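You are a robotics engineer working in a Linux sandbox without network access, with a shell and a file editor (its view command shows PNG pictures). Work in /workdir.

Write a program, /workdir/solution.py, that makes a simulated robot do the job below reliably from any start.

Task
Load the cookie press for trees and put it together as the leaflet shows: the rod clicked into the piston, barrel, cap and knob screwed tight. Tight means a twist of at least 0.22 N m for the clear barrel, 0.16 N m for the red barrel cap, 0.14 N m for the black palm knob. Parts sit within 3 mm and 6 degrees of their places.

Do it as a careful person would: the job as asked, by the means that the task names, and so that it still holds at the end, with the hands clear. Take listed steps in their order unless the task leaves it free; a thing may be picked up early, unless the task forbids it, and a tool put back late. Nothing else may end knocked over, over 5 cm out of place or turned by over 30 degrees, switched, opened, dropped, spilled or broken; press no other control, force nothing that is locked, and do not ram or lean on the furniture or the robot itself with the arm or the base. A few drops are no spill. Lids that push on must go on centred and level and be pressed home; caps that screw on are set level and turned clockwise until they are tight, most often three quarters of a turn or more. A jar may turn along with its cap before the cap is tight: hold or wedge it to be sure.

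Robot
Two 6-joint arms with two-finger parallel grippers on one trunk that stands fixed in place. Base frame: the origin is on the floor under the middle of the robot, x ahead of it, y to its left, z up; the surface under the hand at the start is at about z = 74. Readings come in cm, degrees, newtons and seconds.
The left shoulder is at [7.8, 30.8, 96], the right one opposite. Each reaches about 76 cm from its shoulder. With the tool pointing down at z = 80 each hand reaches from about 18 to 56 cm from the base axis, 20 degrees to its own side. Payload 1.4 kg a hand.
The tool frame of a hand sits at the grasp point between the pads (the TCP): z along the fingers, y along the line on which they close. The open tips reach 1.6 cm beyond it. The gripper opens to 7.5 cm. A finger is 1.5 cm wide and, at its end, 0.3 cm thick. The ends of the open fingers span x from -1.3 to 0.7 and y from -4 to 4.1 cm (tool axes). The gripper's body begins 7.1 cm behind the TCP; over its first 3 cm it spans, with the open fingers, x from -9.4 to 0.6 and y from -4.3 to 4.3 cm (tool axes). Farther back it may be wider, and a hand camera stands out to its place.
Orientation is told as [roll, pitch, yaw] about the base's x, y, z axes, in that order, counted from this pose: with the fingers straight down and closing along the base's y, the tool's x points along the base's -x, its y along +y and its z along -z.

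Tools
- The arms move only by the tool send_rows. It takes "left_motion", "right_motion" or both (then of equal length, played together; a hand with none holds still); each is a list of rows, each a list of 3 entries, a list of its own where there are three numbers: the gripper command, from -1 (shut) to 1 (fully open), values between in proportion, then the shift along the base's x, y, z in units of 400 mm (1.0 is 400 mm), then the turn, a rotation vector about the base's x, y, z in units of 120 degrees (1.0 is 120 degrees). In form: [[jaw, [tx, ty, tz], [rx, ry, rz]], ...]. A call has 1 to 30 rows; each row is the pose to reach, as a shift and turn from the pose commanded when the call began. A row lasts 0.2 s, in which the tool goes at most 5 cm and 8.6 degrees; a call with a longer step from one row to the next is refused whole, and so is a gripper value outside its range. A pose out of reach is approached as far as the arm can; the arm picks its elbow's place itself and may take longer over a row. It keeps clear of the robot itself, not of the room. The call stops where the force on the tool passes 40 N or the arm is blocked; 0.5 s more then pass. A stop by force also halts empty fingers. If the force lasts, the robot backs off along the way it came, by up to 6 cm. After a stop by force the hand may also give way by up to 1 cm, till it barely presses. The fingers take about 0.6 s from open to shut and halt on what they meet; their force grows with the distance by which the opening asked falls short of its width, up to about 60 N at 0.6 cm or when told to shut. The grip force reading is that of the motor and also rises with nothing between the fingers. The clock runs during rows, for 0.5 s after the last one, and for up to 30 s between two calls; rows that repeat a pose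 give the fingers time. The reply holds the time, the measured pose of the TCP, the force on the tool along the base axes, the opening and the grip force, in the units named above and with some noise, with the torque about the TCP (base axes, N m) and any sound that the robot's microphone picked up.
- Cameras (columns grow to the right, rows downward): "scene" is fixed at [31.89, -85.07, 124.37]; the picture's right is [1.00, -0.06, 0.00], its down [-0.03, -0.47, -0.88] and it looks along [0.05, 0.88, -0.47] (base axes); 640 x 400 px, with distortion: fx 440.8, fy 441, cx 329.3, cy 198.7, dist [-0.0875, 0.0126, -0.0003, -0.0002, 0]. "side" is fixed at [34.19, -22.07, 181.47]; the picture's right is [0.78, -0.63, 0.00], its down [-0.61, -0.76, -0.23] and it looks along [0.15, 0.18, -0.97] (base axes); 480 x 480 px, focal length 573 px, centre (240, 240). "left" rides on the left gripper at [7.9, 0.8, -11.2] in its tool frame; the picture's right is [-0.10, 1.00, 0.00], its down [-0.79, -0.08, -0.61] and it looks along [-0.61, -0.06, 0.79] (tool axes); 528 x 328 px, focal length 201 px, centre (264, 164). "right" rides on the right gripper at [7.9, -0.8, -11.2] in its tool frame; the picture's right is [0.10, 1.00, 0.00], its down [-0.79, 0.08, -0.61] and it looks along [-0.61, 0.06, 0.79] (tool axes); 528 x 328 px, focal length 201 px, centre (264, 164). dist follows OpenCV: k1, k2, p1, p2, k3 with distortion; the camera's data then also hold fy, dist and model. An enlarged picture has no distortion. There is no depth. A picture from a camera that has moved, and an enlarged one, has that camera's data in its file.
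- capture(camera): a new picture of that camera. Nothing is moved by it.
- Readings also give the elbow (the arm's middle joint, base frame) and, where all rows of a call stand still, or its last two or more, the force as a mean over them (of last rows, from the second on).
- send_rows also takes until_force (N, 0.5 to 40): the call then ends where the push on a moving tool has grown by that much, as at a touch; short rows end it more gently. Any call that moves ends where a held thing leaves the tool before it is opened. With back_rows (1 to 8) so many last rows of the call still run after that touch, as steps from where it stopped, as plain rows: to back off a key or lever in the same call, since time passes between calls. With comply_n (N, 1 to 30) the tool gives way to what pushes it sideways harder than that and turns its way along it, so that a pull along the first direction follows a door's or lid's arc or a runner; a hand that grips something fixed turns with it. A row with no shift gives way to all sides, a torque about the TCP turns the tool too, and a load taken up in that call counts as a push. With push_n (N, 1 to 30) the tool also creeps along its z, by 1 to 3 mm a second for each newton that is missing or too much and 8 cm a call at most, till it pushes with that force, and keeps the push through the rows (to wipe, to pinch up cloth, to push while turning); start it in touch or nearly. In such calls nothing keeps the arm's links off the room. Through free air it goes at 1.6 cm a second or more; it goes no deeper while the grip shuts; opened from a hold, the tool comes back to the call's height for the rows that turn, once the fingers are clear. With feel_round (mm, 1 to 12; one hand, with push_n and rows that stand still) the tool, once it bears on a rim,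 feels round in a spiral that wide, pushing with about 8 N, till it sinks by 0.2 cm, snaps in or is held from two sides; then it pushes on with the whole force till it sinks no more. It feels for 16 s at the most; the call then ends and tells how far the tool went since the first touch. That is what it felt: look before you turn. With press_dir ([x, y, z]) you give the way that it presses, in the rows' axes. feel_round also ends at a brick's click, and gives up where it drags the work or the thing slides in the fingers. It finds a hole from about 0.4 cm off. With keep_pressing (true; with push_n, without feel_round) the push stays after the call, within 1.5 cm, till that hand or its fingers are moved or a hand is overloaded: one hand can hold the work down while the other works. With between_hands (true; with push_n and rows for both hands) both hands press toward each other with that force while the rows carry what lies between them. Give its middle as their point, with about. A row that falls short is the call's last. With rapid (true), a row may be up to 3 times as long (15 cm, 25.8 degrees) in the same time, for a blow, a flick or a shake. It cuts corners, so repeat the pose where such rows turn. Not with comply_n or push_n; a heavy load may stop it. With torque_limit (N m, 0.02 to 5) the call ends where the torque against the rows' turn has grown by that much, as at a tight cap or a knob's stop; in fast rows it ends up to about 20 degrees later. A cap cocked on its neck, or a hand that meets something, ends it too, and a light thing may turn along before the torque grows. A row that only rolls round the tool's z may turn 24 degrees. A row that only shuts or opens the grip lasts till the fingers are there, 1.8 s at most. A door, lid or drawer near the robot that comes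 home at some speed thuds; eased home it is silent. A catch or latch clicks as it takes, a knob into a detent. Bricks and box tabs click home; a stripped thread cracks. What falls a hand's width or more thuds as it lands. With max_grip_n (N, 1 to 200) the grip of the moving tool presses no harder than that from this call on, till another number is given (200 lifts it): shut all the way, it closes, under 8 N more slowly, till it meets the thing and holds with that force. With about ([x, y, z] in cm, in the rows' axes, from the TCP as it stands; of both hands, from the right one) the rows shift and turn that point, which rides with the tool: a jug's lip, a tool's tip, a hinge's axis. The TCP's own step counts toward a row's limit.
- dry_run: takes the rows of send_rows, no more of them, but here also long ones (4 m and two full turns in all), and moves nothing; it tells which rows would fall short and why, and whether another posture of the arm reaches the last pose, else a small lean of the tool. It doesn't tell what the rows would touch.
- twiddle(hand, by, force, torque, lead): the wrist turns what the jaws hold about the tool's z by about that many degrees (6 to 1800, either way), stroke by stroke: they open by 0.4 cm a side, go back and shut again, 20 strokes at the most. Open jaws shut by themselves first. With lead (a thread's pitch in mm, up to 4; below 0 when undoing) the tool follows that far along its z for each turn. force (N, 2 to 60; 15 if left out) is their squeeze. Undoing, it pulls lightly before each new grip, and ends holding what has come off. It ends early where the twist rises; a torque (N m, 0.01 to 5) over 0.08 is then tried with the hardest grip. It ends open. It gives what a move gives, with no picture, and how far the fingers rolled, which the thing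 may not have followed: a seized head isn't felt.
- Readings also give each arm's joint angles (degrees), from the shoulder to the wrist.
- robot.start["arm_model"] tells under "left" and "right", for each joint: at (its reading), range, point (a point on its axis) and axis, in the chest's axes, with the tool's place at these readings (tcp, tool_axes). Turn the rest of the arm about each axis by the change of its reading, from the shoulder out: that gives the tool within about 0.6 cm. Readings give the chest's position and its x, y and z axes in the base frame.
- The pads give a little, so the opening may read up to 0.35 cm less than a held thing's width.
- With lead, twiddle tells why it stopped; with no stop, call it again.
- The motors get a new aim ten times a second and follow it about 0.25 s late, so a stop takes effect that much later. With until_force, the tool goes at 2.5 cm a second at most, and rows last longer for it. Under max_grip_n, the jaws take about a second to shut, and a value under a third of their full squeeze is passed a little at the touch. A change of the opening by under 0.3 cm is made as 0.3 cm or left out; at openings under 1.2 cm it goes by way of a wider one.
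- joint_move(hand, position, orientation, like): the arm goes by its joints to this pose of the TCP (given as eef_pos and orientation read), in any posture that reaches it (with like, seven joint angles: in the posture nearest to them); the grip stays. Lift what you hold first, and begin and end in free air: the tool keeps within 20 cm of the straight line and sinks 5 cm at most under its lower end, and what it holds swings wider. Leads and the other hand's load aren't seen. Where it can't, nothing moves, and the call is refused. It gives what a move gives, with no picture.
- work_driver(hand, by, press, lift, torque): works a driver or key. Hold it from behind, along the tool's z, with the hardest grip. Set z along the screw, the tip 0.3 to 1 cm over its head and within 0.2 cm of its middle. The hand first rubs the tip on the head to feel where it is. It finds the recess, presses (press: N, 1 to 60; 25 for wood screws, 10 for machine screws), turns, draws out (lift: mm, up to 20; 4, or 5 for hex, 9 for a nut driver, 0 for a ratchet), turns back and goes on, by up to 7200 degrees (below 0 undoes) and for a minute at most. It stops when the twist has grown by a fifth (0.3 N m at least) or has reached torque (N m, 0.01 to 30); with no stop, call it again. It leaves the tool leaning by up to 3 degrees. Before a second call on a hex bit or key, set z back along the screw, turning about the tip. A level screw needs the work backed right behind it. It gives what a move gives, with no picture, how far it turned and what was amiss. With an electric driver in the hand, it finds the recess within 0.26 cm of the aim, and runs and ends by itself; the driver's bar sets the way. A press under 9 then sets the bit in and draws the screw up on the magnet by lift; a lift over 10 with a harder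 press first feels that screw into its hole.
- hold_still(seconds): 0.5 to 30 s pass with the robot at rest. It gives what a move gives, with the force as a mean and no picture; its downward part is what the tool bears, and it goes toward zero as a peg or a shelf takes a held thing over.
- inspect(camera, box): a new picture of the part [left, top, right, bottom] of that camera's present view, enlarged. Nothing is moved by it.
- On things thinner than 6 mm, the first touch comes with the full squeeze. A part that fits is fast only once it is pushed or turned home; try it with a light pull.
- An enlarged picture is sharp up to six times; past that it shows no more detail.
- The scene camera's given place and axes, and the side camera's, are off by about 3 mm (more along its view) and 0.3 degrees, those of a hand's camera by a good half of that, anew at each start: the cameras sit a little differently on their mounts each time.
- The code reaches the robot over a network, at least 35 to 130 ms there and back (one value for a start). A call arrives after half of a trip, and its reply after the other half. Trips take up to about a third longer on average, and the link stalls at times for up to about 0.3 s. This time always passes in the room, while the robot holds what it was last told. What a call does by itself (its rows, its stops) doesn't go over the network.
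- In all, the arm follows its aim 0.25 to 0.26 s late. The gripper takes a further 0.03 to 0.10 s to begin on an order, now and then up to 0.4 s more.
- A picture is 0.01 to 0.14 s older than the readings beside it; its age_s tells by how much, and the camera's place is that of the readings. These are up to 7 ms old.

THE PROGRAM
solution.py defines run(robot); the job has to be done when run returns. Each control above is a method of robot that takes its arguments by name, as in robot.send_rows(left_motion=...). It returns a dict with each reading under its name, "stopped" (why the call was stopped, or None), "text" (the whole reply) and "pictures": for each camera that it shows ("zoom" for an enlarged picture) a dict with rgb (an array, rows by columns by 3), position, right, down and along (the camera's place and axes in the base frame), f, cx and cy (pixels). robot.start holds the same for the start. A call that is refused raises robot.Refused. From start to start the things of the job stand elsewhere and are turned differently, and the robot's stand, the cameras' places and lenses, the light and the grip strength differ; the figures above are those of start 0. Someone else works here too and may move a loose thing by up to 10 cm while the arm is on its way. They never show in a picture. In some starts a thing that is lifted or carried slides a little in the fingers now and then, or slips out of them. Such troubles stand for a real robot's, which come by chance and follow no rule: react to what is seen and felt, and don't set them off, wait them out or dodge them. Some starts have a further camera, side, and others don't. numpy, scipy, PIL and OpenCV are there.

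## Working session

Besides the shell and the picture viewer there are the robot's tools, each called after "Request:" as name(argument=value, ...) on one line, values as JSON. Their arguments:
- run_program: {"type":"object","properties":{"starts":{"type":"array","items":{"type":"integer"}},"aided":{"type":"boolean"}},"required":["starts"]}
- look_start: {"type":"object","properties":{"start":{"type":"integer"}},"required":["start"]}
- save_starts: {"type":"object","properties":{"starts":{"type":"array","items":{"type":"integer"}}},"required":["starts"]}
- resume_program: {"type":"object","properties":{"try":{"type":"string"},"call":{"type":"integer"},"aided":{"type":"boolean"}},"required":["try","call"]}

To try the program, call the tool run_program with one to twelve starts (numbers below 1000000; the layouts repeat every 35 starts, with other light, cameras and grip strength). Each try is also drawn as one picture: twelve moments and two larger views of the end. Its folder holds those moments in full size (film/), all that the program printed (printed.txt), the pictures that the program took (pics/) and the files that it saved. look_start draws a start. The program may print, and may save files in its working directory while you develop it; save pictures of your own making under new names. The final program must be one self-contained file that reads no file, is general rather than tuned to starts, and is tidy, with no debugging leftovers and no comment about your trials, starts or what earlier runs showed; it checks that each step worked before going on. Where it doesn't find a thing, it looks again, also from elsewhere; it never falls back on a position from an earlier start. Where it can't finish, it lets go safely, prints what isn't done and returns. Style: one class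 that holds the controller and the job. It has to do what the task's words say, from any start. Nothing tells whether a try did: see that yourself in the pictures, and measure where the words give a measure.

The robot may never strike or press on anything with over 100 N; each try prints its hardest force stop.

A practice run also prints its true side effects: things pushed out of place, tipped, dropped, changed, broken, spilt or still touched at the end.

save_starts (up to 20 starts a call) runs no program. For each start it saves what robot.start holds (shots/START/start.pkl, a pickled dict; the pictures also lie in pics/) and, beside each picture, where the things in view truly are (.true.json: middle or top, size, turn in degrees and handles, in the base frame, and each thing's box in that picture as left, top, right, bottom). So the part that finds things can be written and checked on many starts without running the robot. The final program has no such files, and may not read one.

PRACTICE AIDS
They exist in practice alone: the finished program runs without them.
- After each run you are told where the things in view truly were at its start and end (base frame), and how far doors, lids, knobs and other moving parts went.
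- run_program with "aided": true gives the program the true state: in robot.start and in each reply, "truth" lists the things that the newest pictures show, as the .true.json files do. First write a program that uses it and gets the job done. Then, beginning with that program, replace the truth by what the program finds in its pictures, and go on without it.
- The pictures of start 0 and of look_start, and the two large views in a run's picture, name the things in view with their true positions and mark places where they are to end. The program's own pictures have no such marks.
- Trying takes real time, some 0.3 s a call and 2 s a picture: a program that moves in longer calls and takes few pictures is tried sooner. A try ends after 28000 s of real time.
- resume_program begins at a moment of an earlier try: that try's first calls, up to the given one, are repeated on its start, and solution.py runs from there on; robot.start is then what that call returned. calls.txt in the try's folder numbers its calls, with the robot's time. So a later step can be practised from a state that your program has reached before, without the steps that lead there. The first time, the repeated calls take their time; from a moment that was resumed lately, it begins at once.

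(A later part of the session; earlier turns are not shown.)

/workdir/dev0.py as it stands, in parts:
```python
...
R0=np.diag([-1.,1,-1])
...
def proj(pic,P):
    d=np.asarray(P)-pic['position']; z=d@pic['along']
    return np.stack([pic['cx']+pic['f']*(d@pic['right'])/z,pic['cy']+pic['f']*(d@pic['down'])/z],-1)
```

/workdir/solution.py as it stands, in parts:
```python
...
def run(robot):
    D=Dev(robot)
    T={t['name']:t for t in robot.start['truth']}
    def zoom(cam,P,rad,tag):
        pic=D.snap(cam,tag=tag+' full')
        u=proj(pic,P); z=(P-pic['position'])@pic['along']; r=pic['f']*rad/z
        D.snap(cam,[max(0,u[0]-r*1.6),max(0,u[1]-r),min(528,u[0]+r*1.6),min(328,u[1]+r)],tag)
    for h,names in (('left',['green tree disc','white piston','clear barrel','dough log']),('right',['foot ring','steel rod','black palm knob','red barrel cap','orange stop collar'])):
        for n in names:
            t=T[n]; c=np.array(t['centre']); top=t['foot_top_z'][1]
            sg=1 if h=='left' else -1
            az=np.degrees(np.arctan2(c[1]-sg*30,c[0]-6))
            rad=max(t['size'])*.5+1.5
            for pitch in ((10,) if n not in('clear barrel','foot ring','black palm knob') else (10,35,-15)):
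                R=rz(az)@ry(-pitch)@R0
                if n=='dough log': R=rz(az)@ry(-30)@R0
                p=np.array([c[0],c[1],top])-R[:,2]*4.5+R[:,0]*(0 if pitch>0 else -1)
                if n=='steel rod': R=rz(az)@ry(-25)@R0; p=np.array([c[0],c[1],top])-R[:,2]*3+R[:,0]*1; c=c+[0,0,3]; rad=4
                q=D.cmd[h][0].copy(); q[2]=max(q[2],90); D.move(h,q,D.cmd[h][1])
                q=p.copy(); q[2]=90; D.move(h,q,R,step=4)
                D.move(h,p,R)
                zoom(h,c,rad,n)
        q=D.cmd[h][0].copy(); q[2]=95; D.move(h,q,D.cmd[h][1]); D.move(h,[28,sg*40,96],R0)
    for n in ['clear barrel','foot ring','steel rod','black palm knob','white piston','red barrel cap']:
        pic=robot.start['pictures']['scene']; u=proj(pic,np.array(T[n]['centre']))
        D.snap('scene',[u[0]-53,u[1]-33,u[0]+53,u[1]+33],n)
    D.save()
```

View /workdir/v/a.png

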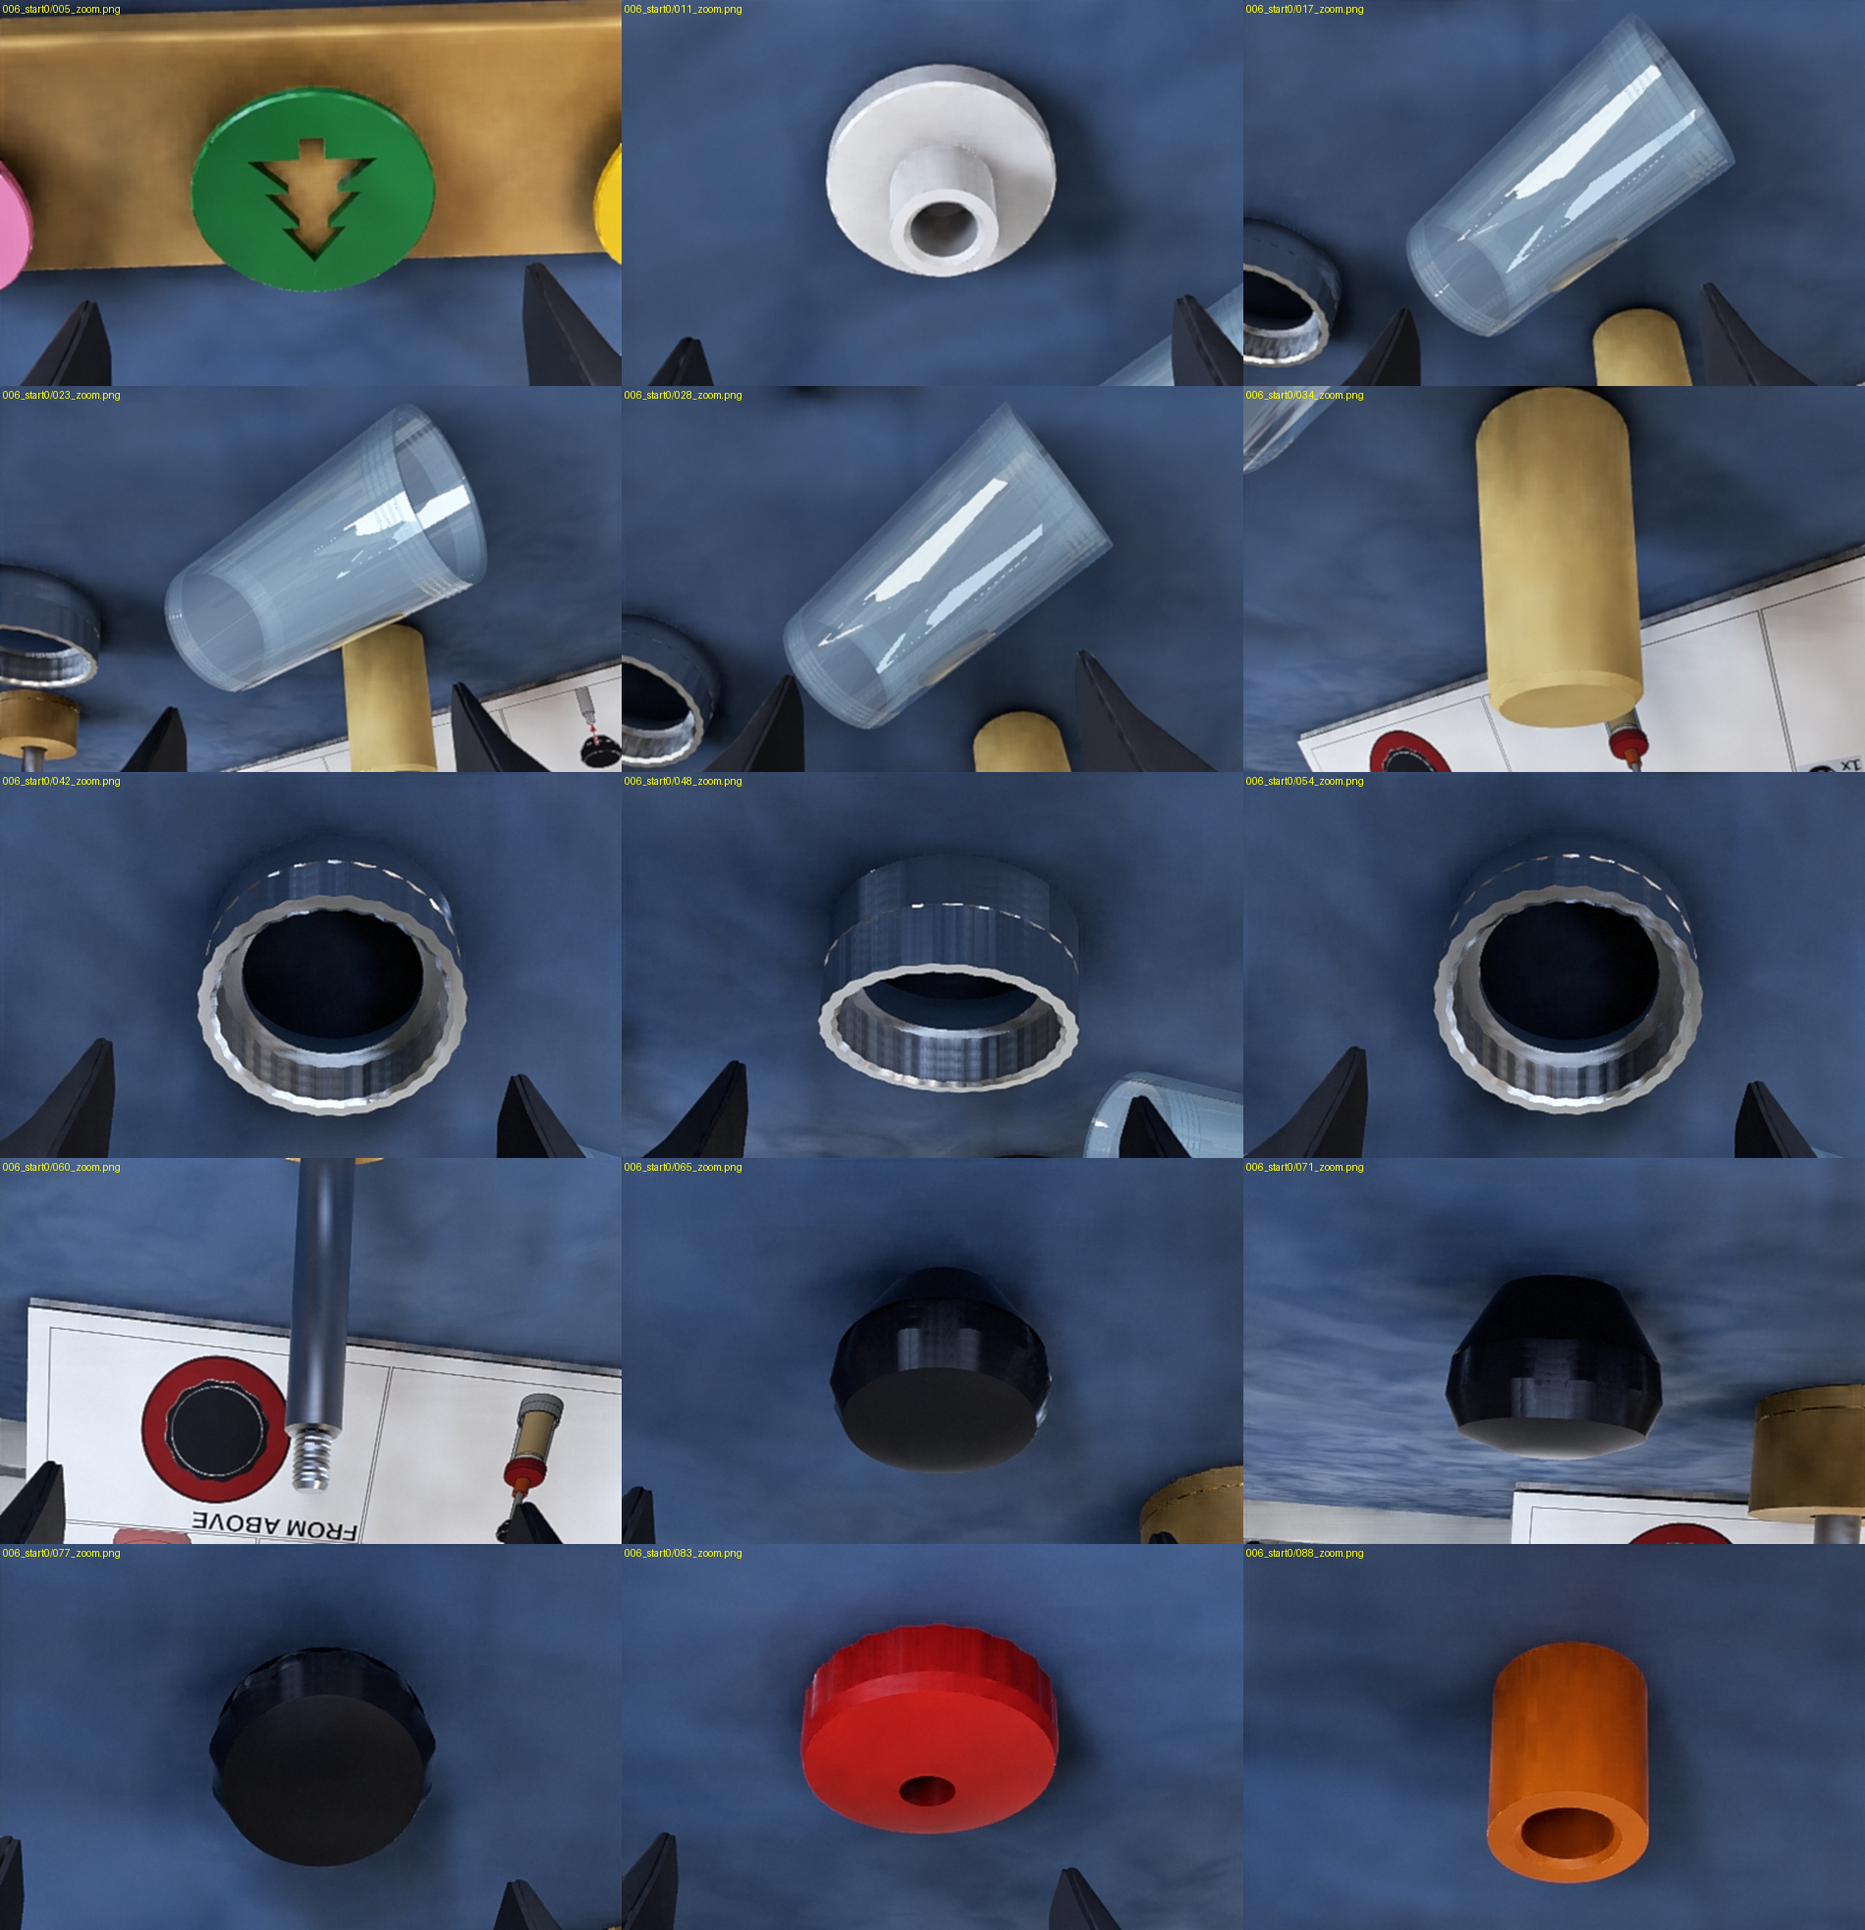

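```bash
cd /workdir; cat > fit0.py <<'E'
import numpy as np, cv2
from scipy.spatial.transform import Rotation as Rot
from scipy import ndimage
def rv(v): return cv2.Rodrigues(np.asarray(v,float))[0]
def logR(R): return Rot.from_matrix(R).as_rotvec()
def unit(v): v=np.asarray(v,float); return v/np.linalg.norm(v,axis=-1,keepdims=True)
class Shape:
    """profile: closed polygon (r,z); rims: indices of creases; sides: indices i of outer segments i->i+1"""
    def __init__(s,profile,rims,sides,clear=False):
        s.profile=np.array(profile,float); s.rims=rims; s.sides=sides; s.clear=clear
        s.h=s.profile[:,1].max(); s.r=s.profile[:,0].max()
        s.grid=np.zeros((int(s.h/.02)+3,int(s.r/.02)+3),np.uint8)
        cv2.fillPoly(s.grid,[np.round(s.profile/.02+[0,1]).astype(np.int32)],1)
        g=np.hstack([s.grid[:,:3],s.grid]); s.grid=cv2.erode(g,np.ones((5,5),np.uint8),borderValue=0)[:,3:]
    def inside(s,P):
        r=np.hypot(P[...,0],P[...,1]); i=np.clip((P[...,2]/.02+1.5).astype(int),0,s.grid.shape[0]-1); j=np.clip((r/.02+.5).astype(int),0,s.grid.shape[1]-1)
        return s.grid[i,j]>0
    def edges(s,eye,step=.15):
        P=[];T=[];I=[]
        for k in s.rims:
            r,z=s.profile[k]; a=np.linspace(0,2*np.pi,max(16,int(2*np.pi*r/step)),endpoint=False)
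            P.append(np.stack([r*np.cos(a),r*np.sin(a),z+0*a],1)); T.append(np.stack([-np.sin(a),np.cos(a),0*a],1)); I.append(np.full(len(a),k))
        d=np.hypot(eye[0],eye[1]); az=np.arctan2(eye[1],eye[0])
        for k in s.sides:
            (r0,z0),(r1,z1)=s.profile[k],s.profile[k+1]
            c=(r0+(r1-r0)*(eye[2]-z0)/(z1-z0))/max(d,1e-6)
            if abs(c)>=1: continue
            n=max(2,int(abs(z1-z0)/step)); t=(np.arange(n)+.5)/n
            for a in (az+np.arccos(c),az-np.arccos(c)):
                A=np.array([r0*np.cos(a),r0*np.sin(a),z0]);B=np.array([r1*np.cos(a),r1*np.sin(a),z1])
                P.append(A+t[:,None]*(B-A)); T.append(np.tile(unit(B-A),(n,1))); I.append(np.full(n,100+k))
        P,T,I=np.vstack(P),np.vstack(T),np.concatenate(I)
        if not s.clear:
            t=np.arange(.1,min(9,2*s.r+s.h),.1)
            vis=~s.inside(P[:,None]+t[None,:,None]*unit(eye-P)[:,None]).any(1)
            P,T,I=P[vis],T[vis],I[vis]
        return P,T,I
SH={
'foot ring':Shape([(2.2,0),(2.9,0),(2.9,1.1),(2.95,1.1),(2.95,2.6),(2.72,2.6),(2.6,2.45),(2.6,1.1),(2.2,1.1)],[4,5,8],[]),
'disc':Shape([(0,0),(2.53,0),(2.53,.3),(0,.3)],[1,2],[]),
'dough log':Shape([(0,0),(1.9,0),(2.1,.25),(2.1,7.35),(1.9,7.6),(0,7.6)],[2,3,4],[2]),
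'white piston':Shape([(0,0),(2.25,0),(2.25,.7),(.95,.7),(.95,2.2),(.6,2.2),(.6,.7),(0,.7)],[1,2,4,5],[1,3]),
'orange stop collar':Shape([(.65,0),(1.1,0),(1.1,2.4),(.65,2.4)],[1,2,3],[1]),
'clear barrel':Shape([(2.3,0),(2.55,0),(2.55,10),(2.3,10)],[1,2],[1],clear=True),
'steel rod':Shape([(0,0),(.6,0),(.6,9.8),(.4,9.8),(.4,11),(0,11)],[2,4],[1,3]),
'red barrel cap':Shape([(2.6,0),(2.95,0),(2.95,1.8),(2.8,2.1),(.65,2.1),(.65,1.6),(2.6,1.6)],[1,2,3,4],[1]),
'black palm knob':Shape([(0,0),(1.1,0),(2.0,1.3),(2.05,2.0),(1.8,2.7),(0,2.9)],[1,2,3,4],[1,2,3]),
'white coaster':Shape([(0,0),(4.0,0),(4.2,.5),(4.1,.7),(0,.7)],[2],[]),
}
def shape(n): return SH['disc' if 'disc' in n else n]
def frame(axis):
    z=unit(axis); x=unit(np.cross([0,1,0] if abs(z[1])<.9 else [1,0,0],z)); return np.stack([x,np.cross(z,x),z],1)
def truth_pose(t):
    S=shape(t['name']); c=np.array(t['centre'],float)
    if t['tilt']>45:
        a=np.radians(t['yaw']+90); ax=np.array([np.cos(a),np.sin(a),0])
    else: ax=np.array([0,0,1.]); c[2]=t['foot_top_z'][0]+S.h/2
    return c-ax*S.h/2,frame(ax)
class Pic:
    def __init__(s,d):
        s.rgb=d['rgb']; s.p=np.array(d['position'],float); R=np.stack([d['right'],d['down'],d['along']],1)
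        U,_,V=np.linalg.svd(R); s.R=U@V; s.f=d['f']; s.c=np.array([d['cx'],d['cy']])-.5
        s.img=cv2.GaussianBlur(np.sqrt(s.rgb.astype(np.float32)+8)*16,(0,0),.8)
    def project(s,P,p=None,R=None):
        d=(P-(s.p if p is None else p))@(s.R if R is None else R)
        return s.c+s.f*d[...,:2]/np.maximum(d[...,2:],1e-3)
    def strength(s,u,n,W,dt=.5):
        t=np.arange(-W-dt,W+dt*1.5,dt); tang=n[:,::-1]*[1,-1]
        prof=0
        for o in (-1,0,1):
            q=(u[:,None]+o*tang[:,None]+t[None,:,None]*n[:,None]).astype(np.float32)
            prof=prof+cv2.remap(s.img,q[...,0],q[...,1],cv2.INTER_LINEAR,borderMode=cv2.BORDER_REPLICATE)/3
        return t[1:-1],np.linalg.norm(prof[:,2:]-prof[:,:-2],axis=2)/(2*dt)
    def search(s,u,n,W):
        t,g=s.strength(u,n,W+1)
        peak=np.zeros_like(g,bool); peak[:,1:-1]=(g[:,1:-1]>=g[:,:-2])&(g[:,1:-1]>g[:,2:])
        sc=np.where(peak,np.minimum(g,25)*np.exp(-.5*(t/(W*.6))**2),0); k=np.clip(sc.argmax(1),1,len(t)-2); i=np.arange(len(u))
        a,b,c=g[i,k-1],g[i,k],g[i,k+1]
        off=t[k]+.25*np.clip((a-c)/np.minimum(a-2*b+c,-1e-6),-1,1)
        return off,np.where(sc[i,k]>0,b,0)
def world_edges(pic,S,p,R,step):
    P,T,I=S.edges((pic.p-p)@R,step); return P@R.T+p,T@R.T,I
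def normals(pic,P,T):
    u=pic.project(P); t=unit(pic.project(P+.01*T)-u); return u,t[:,::-1]*[1,-1]
def inview(pic,P,u,m=3):
    h,w=pic.rgb.shape[:2]; return ((P-pic.p)@pic.R[:,2]>2)&(u[:,0]>m)&(u[:,0]<w-m)&(u[:,1]>m)&(u[:,1]<h-m)
def draw(pic,items,scale=2):
    im=cv2.resize(pic.rgb,None,fx=scale,fy=scale,interpolation=cv2.INTER_CUBIC)
    for S,p,R in items:
        P,T,I=world_edges(pic,S,p,R,.15); u=pic.project(P); u=u[inview(pic,P,u)]
        for x,y in (u+.5)*scale-.5: cv2.circle(im,(int(round(x)),int(round(y))),1 if scale>1.9 else 0,(0,255,0),-1)
    return im
E
cat > cal0.py <<'E'
import pickle,sys,numpy as np,cv2
from fit0 import *
from dev0 import ori2R
def gripmask(h,L):
    ims=np.stack([e['pic']['rgb'].astype(float) for e in L if e['cam']==h and e['tag']!='small'])
    m=np.percentile(ims.mean(3),85,axis=0)<60
    m=cv2.morphologyEx(m.astype(np.uint8),cv2.MORPH_OPEN,np.ones((3,3))); return cv2.dilate(m,np.ones((7,7)))>0
out={}
for s in (0,13,18):
    d=pickle.load(open(f'runs/005_start{s}/log.pkl','rb')); L=d['log']
    items=[(shape(t['name']),)+truth_pose(t) for t in d['start']['truth'] if t['name'] not in('leaflet','clear barrel')]
    M={h:gripmask(h,L) for h in('left','right')}
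    res=[]
    for k,e in enumerate(L):
        pic=Pic(e['pic']); p0,Ra=pic.p.copy(),pic.R.copy(); m=M[e['cam']]
        E=[world_edges(pic,*it,.4) for it in items]; P=np.vstack([x[0] for x in E]);T=np.vstack([x[1] for x in E])
        gx=cv2.Sobel(pic.img,cv2.CV_32F,1,0)/8; gy=cv2.Sobel(pic.img,cv2.CV_32F,0,1)/8
        u,n=normals(pic,P,T); ok=inview(pic,P,u,-20); P,T,n=P[ok],T[ok],n[ok]
        nb=8; ang=np.round(np.arctan2(n[:,1],n[:,0])/np.pi*nb).astype(int)%nb
        G=np.stack([cv2.GaussianBlur(np.minimum(np.linalg.norm(gx*np.cos(a)+gy*np.sin(a),axis=2),20)*~m,(0,0),1.2) for a in np.arange(nb)*np.pi/nb]); G=G-G.mean(0)*.8
        tcp=np.array(e['read'][e['cam']+'_eef_pos'])
        best=(-1e9,)
        A=np.radians(np.arange(-7,7.1,.5))
        for c in np.radians(np.arange(-6,6.1,1.5)):
            for b in A:
                Rs=[rv([a,b,c]) for a in A]
                for Q in Rs:
                    Rw=Ra@Q; pw=tcp+Rw@Ra.T@(p0-tcp)
                    u=np.round(pic.project(P,pw,Rw)).astype(int); ok=(u[:,0]>=0)&(u[:,0]<528)&(u[:,1]>=0)&(u[:,1]<328)
                    sc=G[ang[ok],u[ok,1],u[ok,0]].sum()
                    if sc>best[0]: best=(sc,pw,Rw)
        pic.p,pic.R=best[1:]
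        for W in (6,6,4,4,3,3,2,2,2):
            E=[world_edges(pic,*it,.25) for it in items]; P=np.vstack([x[0] for x in E]);T=np.vstack([x[1] for x in E])
            u,n=normals(pic,P,T); ok=inview(pic,P,u); ui=np.round(u[ok]).astype(int); ok[ok]=~m[ui[:,1],ui[:,0]]
            P,u,n=P[ok],u[ok],n[ok]
            if len(P)<20: break
            off,g=pic.search(u,n,W)
            J=np.stack([((pic.project(P,pic.p+1e-4*x[:3],rv(1e-4*x[3:])@pic.R)-u)*n).sum(1)/1e-4 for x in np.eye(6)],1)
            x=np.zeros(6)
            for _ in range(5):
                w=np.clip(g/15,0,1)/(1+((off-J@x)/(W*.25))**2)
                H=J.T@(J*w[:,None])+np.diag([1,1,1,100,100,100]); x=np.linalg.solve(H,J.T@(w*off))
            pic.p=pic.p+x[:3]; pic.R=rv(x[3:])@pic.R
        if len(P)<20: continue
        inl=((abs(off)<.7)&(g>5)).mean(); C=np.sqrt(np.diag(np.linalg.inv(H)))
        res.append(dict(cam=e['cam'],tag=e['tag'],read=e['read'],p0=p0,R0=Ra,p=pic.p,R=pic.R,H=H,inl=inl,n=len(P),cmd=e['cmd']))
        dR=pic.R@Ra.T
        if s==0: print(e['cam'],e['tag'][:1],len(P),'%.2f'%inl,'tcp',np.round(pic.p+dR@(tcp-p0)-tcp,2),'rot',np.round(np.degrees(logR(dR)),1),'sd %.2f %.2f'%(C[:3].max(),np.degrees(C[3:].max())))
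        if s==0 and k in(0,10,50,60): cv2.imwrite(f'v/c{k}.png',draw(pic,items,1.5)[...,::-1])
    out[s]=dict(res=res,model=d['start']['arm_model'])
pickle.dump(out,open('cal0.pkl','wb'))
E
time python3 cal0.py | awk 'NR<20 || (NR>44 && NR<64)'
```

```text
right  525 0.57 tcp [-0.19  0.11  0.13] rot [ 0.5  0.9 -2. ] sd 0.13 0.29
right s 520 0.58 tcp [-0.18  0.19  0.25] rot [ 0.3  1.1 -2.2] sd 0.12 0.28
right s 529 0.53 tcp [-0.26  0.06  0.18] rot [ 0.3  0.9 -2.3] sd 0.12 0.28
right s 528 0.56 tcp [-0.19  0.01  0.18] rot [ 0.3  1.  -2.4] sd 0.13 0.29
right s 510 0.55 tcp [-0.14  0.11  0.24] rot [ 0.4  1.4 -2.1] sd 0.13 0.30
right s 511 0.55 tcp [-0.3   0.11  0.28] rot [ 0.1  1.1 -2.6] sd 0.13 0.30
right s 508 0.55 tcp [-0.24  0.12  0.29] rot [ 0.1  1.3 -2.6] sd 0.13 0.29
right  721 0.67 tcp [-0.17 -0.12  0.34] rot [-0.6 -0.  -2.4] sd 0.09 0.18
right  529 0.71 tcp [ 0.22 -0.68 -0.26] rot [-1.4 -0.8 -2.2] sd 0.10 0.16
right  575 0.55 tcp [-0.07 -0.19  0.07] rot [-0.8 -0.1 -2. ] sd 0.15 0.27
right  638 0.76 tcp [ 0.16 -0.76 -0.36] rot [-1.   0.5 -2.1] sd 0.12 0.18
right  426 0.64 tcp [ 0.17 -0.39  0.43] rot [-1.8 -0.1 -2. ] sd 0.15 0.26
right  724 0.69 tcp [ 0.16 -0.65 -0.14] rot [-1.   0.2 -2.1] sd 0.11 0.18
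right  1135 0.57 tcp [-0.22 -0.31  0.38] rot [-0.3  0.  -2.2] sd 0.10 0.16
right  813 0.70 tcp [-0.01 -0.76 -0.62] rot [-1.3  0.3 -2.2] sd 0.08 0.14
right  677 0.67 tcp [-0.13 -0.53 -0.52] rot [-1.4  0.2 -2. ] sd 0.10 0.19
right s 686 0.67 tcp [-0.05 -0.48 -0.38] rot [-1.6  0.4 -2. ] sd 0.10 0.19
right s 669 0.68 tcp [ 0.22 -0.65 -0.21] rot [-1.8  0.9 -2.4] sd 0.12 0.23
right s 696 0.71 tcp [ 0.15 -0.65 -0.24] rot [-1.7  0.6 -2.2] sd 0.10 0.19
left  595 0.62 tcp [-0.4  -0.43  0.16] rot [-2.  -3.6  2.6] sd 0.13 0.29
left s 609 0.61 tcp [-0.66 -0.37 -0.31] rot [-1.3 -2.7  2.6] sd 0.14 0.29
left s 663 0.57 tcp [-0.6  -0.17 -0.38] rot [-1.2 -2.8  2.8] sd 0.12 0.26
left s 617 0.58 tcp [-0.76 -0.32 -0.39] rot [-1.4 -3.   2.6] sd 0.13 0.28
left s 611 0.59 tcp [-0.49 -0.16 -0.32] rot [-1.3 -2.6  2.8] sd 0.13 0.29
left s 614 0.60 tcp [-0.66 -0.21 -0.37] rot [-1.4 -2.8  2.7] sd 0.14 0.29
left s 644 0.59 tcp [-0.66 -0.24 -0.36] rot [-1.2 -2.9  2.8] sd 0.12 0.26
left  1159 0.56 tcp [-0.32  0.01 -0.16] rot [ 0.2 -2.   2.9] sd 0.04 0.10
left  862 0.56 tcp [-0.61 -0.61 -0.5 ] rot [-0.8 -2.5  2.8] sd 0.08 0.15
left  971 0.56 tcp [-0.57 -0.01 -0.28] rot [-0.3 -3.2  2.7] sd 0.08 0.15
left  872 0.68 tcp [-0.36 -0.1   0.05] rot [ 0.  -2.4  2.7] sd 0.07 0.13
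left  898 0.53 tcp [-0.7  -0.28 -0.53] rot [-0.1 -2.5  2.7] sd 0.08 0.15
left  854 0.53 tcp [-0.37 -0.   -0.3 ] rot [-0.7 -1.7  2.8] sd 0.09 0.14
left  952 0.52 tcp [-0.36 -0.19 -0.49] rot [-0.7 -2.4  2.7] sd 0.06 0.12
left  603 0.74 tcp [-0.51 -0.03  0.07] rot [-0.8 -2.8  2.8] sd 0.09 0.17
left  664 0.47 tcp [-0.24  0.   -0.24] rot [-0.3 -1.5  2.9] sd 0.10 0.15
left s 665 0.48 tcp [-0.62 -0.07 -0.83] rot [-0.6 -2.6  2.8] sd 0.10 0.15
left s 668 0.48 tcp [-0.3  -0.02 -0.35] rot [-0.2 -1.6  2.9] sd 0.10 0.15
left s 670 0.47 tcp [-0.35 -0.09 -0.3 ] rot [-0.3 -1.6  2.8] sd 0.10 0.15
real	2m37.803s
user	2m34.855s
sys	0m1.469s
```

```bash
cd /workdir; cat >> fit0.py <<'E'
def coarse(pic,S,p,R,rng=60,step=.15):
    P,T,I=world_edges(pic,S,p,R,step); u,n=normals(pic,P,T)
    gx=cv2.Sobel(pic.img,cv2.CV_32F,1,0)/8; gy=cv2.Sobel(pic.img,cv2.CV_32F,0,1)/8
    nb=8; ang=np.round(np.arctan2(n[:,1],n[:,0])/np.pi*nb).astype(int)%nb
    G=np.stack([cv2.GaussianBlur(np.minimum(np.linalg.norm(gx*np.cos(a)+gy*np.sin(a),axis=2),12),(0,0),2.5) for a in np.arange(nb)*np.pi/nb]); G=G-G.mean(0)*.8
    m=rng+200; G=np.pad(G,((0,0),(m,m),(m,m)))
    best=(-1e9,)
    c=pic.project(p+R[:,2]*S.h/2)
    for sc in (.94,.97,1,1.03,1.06):
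        v=np.round(c+(u-c)*sc).astype(int)+m; acc=np.zeros((2*rng+1,2*rng+1))
        for (x,y),a in zip(v,ang):
            if rng<=x<G.shape[2]-rng and rng<=y<G.shape[1]-rng: acc+=G[a,y-rng:y+rng+1,x-rng:x+rng+1]
        if acc.max()>best[0]: y,x=np.unravel_index(acc.argmax(),acc.shape); best=(acc.max(),c+[x-rng,y-rng],sc)
    mid=p+R[:,2]*S.h/2; z=(mid-pic.p)@pic.R[:,2]/best[2]
    return pic.p+pic.R@np.r_[(best[1]-pic.c)/pic.f,1]*z-R[:,2]*S.h/2
def refine(pic,S,p,R,Ws=(8,8,6,4,4,3,2,2),prior=(1,1,1,100,100,100)):
    for W in Ws:
        P,T,I=world_edges(pic,S,p,R,.06); u,n=normals(pic,P,T); ok=inview(pic,P,u); P,u,n,I=P[ok],u[ok],n[ok],I[ok]
        off,g=pic.search(u,n,W)
        J=np.stack([((pic.project((P-p)@rv(1e-4*x[3:]).T+p+1e-4*x[:3])-u)*n).sum(1)/1e-4 for x in np.eye(6)],1)
        x=np.zeros(6)
        for _ in range(5):
            w=np.clip(g/10,0,1)/(1+((off-J@x)/(W*.25))**2)
            H=J.T@(J*w[:,None])+np.diag(prior); x=np.linalg.solve(H,J.T@(w*off))
        p=p+x[:3]; R=rv(x[3:])@R
    return p,R,I,off,g
E
cat > prof0.py <<'E'
import pickle,sys,numpy as np,cv2
from fit0 import *
d=pickle.load(open('runs/006_start0/log.pkl','rb')); T={t['name']:t for t in d['start']['truth']}
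ims=[]
for e in d['log']:
    if e['box'] is None or e['cam']=='scene': continue
    n=e['tag']; pic=Pic(e['pic']); S=shape(n); p,R=truth_pose(T[n])
    dR=rv(np.radians([-.7,-2.5,2.8] if e['cam']=='left' else [-.7,.3,-2.1])); tcp=np.array(e['read'][e['cam']+'_eef_pos'])
    pic.p=tcp+dR@(pic.p-tcp); pic.R=dR@pic.R
    p=coarse(pic,S,p,R); p,R,I,off,g=refine(pic,S,p,R,prior=(1,1,1,1e6,1e6,1e6))
    print(n,np.round(p-truth_pose(T[n])[0],2),np.round(R[:,2],3),{int(i):round(float(((abs(off)<1)&(g>3))[I==i].mean()),2) for i in set(I)})
    ims.append(draw(pic,[(S,p,R)],1.8)[:,190:760])
while len(ims)%4: ims.append(ims[0]*0)
sel=[ims[i] for i in(0,1,3,5,6,7,9,11,12,13,14,10)]
cv2.imwrite('v/a.png',np.vstack([np.hstack(sel[i:i+3]) for i in range(0,12,3)])[...,::-1])
E
python3 prof0.py
```

```text
green tree disc [ 0.36 -0.05 -0.02] [0.009 0.012 1.   ] {1: 0.88, 2: 0.88}
white piston [0.41 0.04 0.16] [-0.006  0.01   1.   ] {1: 0.29, 2: 0.98, 4: 0.07, 101: 1.0, 5: 0.21, 103: 0.38}
clear barrel [ 0.67 -3.13  0.77] [-0.961 -0.277 -0.   ] {1: 0.13, 2: 0.03, 101: 0.08}
clear barrel [ 0.11 -1.02  2.01] [-0.963 -0.267 -0.026] {1: 0.22, 2: 0.14, 101: 0.08}
clear barrel [-0.83  2.24 -0.48] [-0.962 -0.272 -0.001] {1: 0.17, 2: 0.0, 101: 0.31}
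dough log [ 0.68  0.26 -0.13] [-0.016 -0.017  1.   ] {2: 0.98, 3: 0.68, 4: 0.76, 102: 1.0}
foot ring [-0.01  0.51  0.13] [ 0.001 -0.006  1.   ] {8: 0.64, 4: 0.73, 5: 0.5}
foot ring [0.24 0.47 0.22] [-0.015  0.005  1.   ] {8: 0.81, 4: 0.78, 5: 0.55}
foot ring [0.05 0.37 0.11] [ 0.002 -0.004  1.   ] {8: 0.57, 4: 0.72, 5: 0.56}
steel rod [ 0.69 -0.1   0.14] [-0.01   0.026  1.   ] {2: 0.78, 4: 0.59, 101: 0.94, 103: 0.34}
black palm knob [ 0.51  0.   -0.07] [-0.     0.009  1.   ] {1: 0.51, 2: 0.33, 3: 0.41, 4: 0.57, 101: 0.5, 102: 0.77, 103: 0.59}
black palm knob [ 0.53 -0.1   0.12] [-0.004  0.012  1.   ] {1: 0.78, 2: 0.29, 3: 0.34, 4: 0.52, 101: 0.69, 102: 0.64, 103: 0.59}
black palm knob [ 0.24  0.15 -0.2 ] [-0.01  0.    1.  ] {2: 0.49, 3: 0.44, 4: 0.94, 102: 0.86, 103: 0.77}
red barrel cap [ 0.79 -0.39 -0.49] [0.015 0.022 1.   ] {1: 0.39, 2: 0.63, 3: 0.35, 4: 0.09, 101: 0.68}
orange stop collar [ 0.23 -0.02  0.22] [-0.01  0.02  1.  ] {1: 0.94, 2: 0.95, 3: 0.16, 101: 1.0}
```

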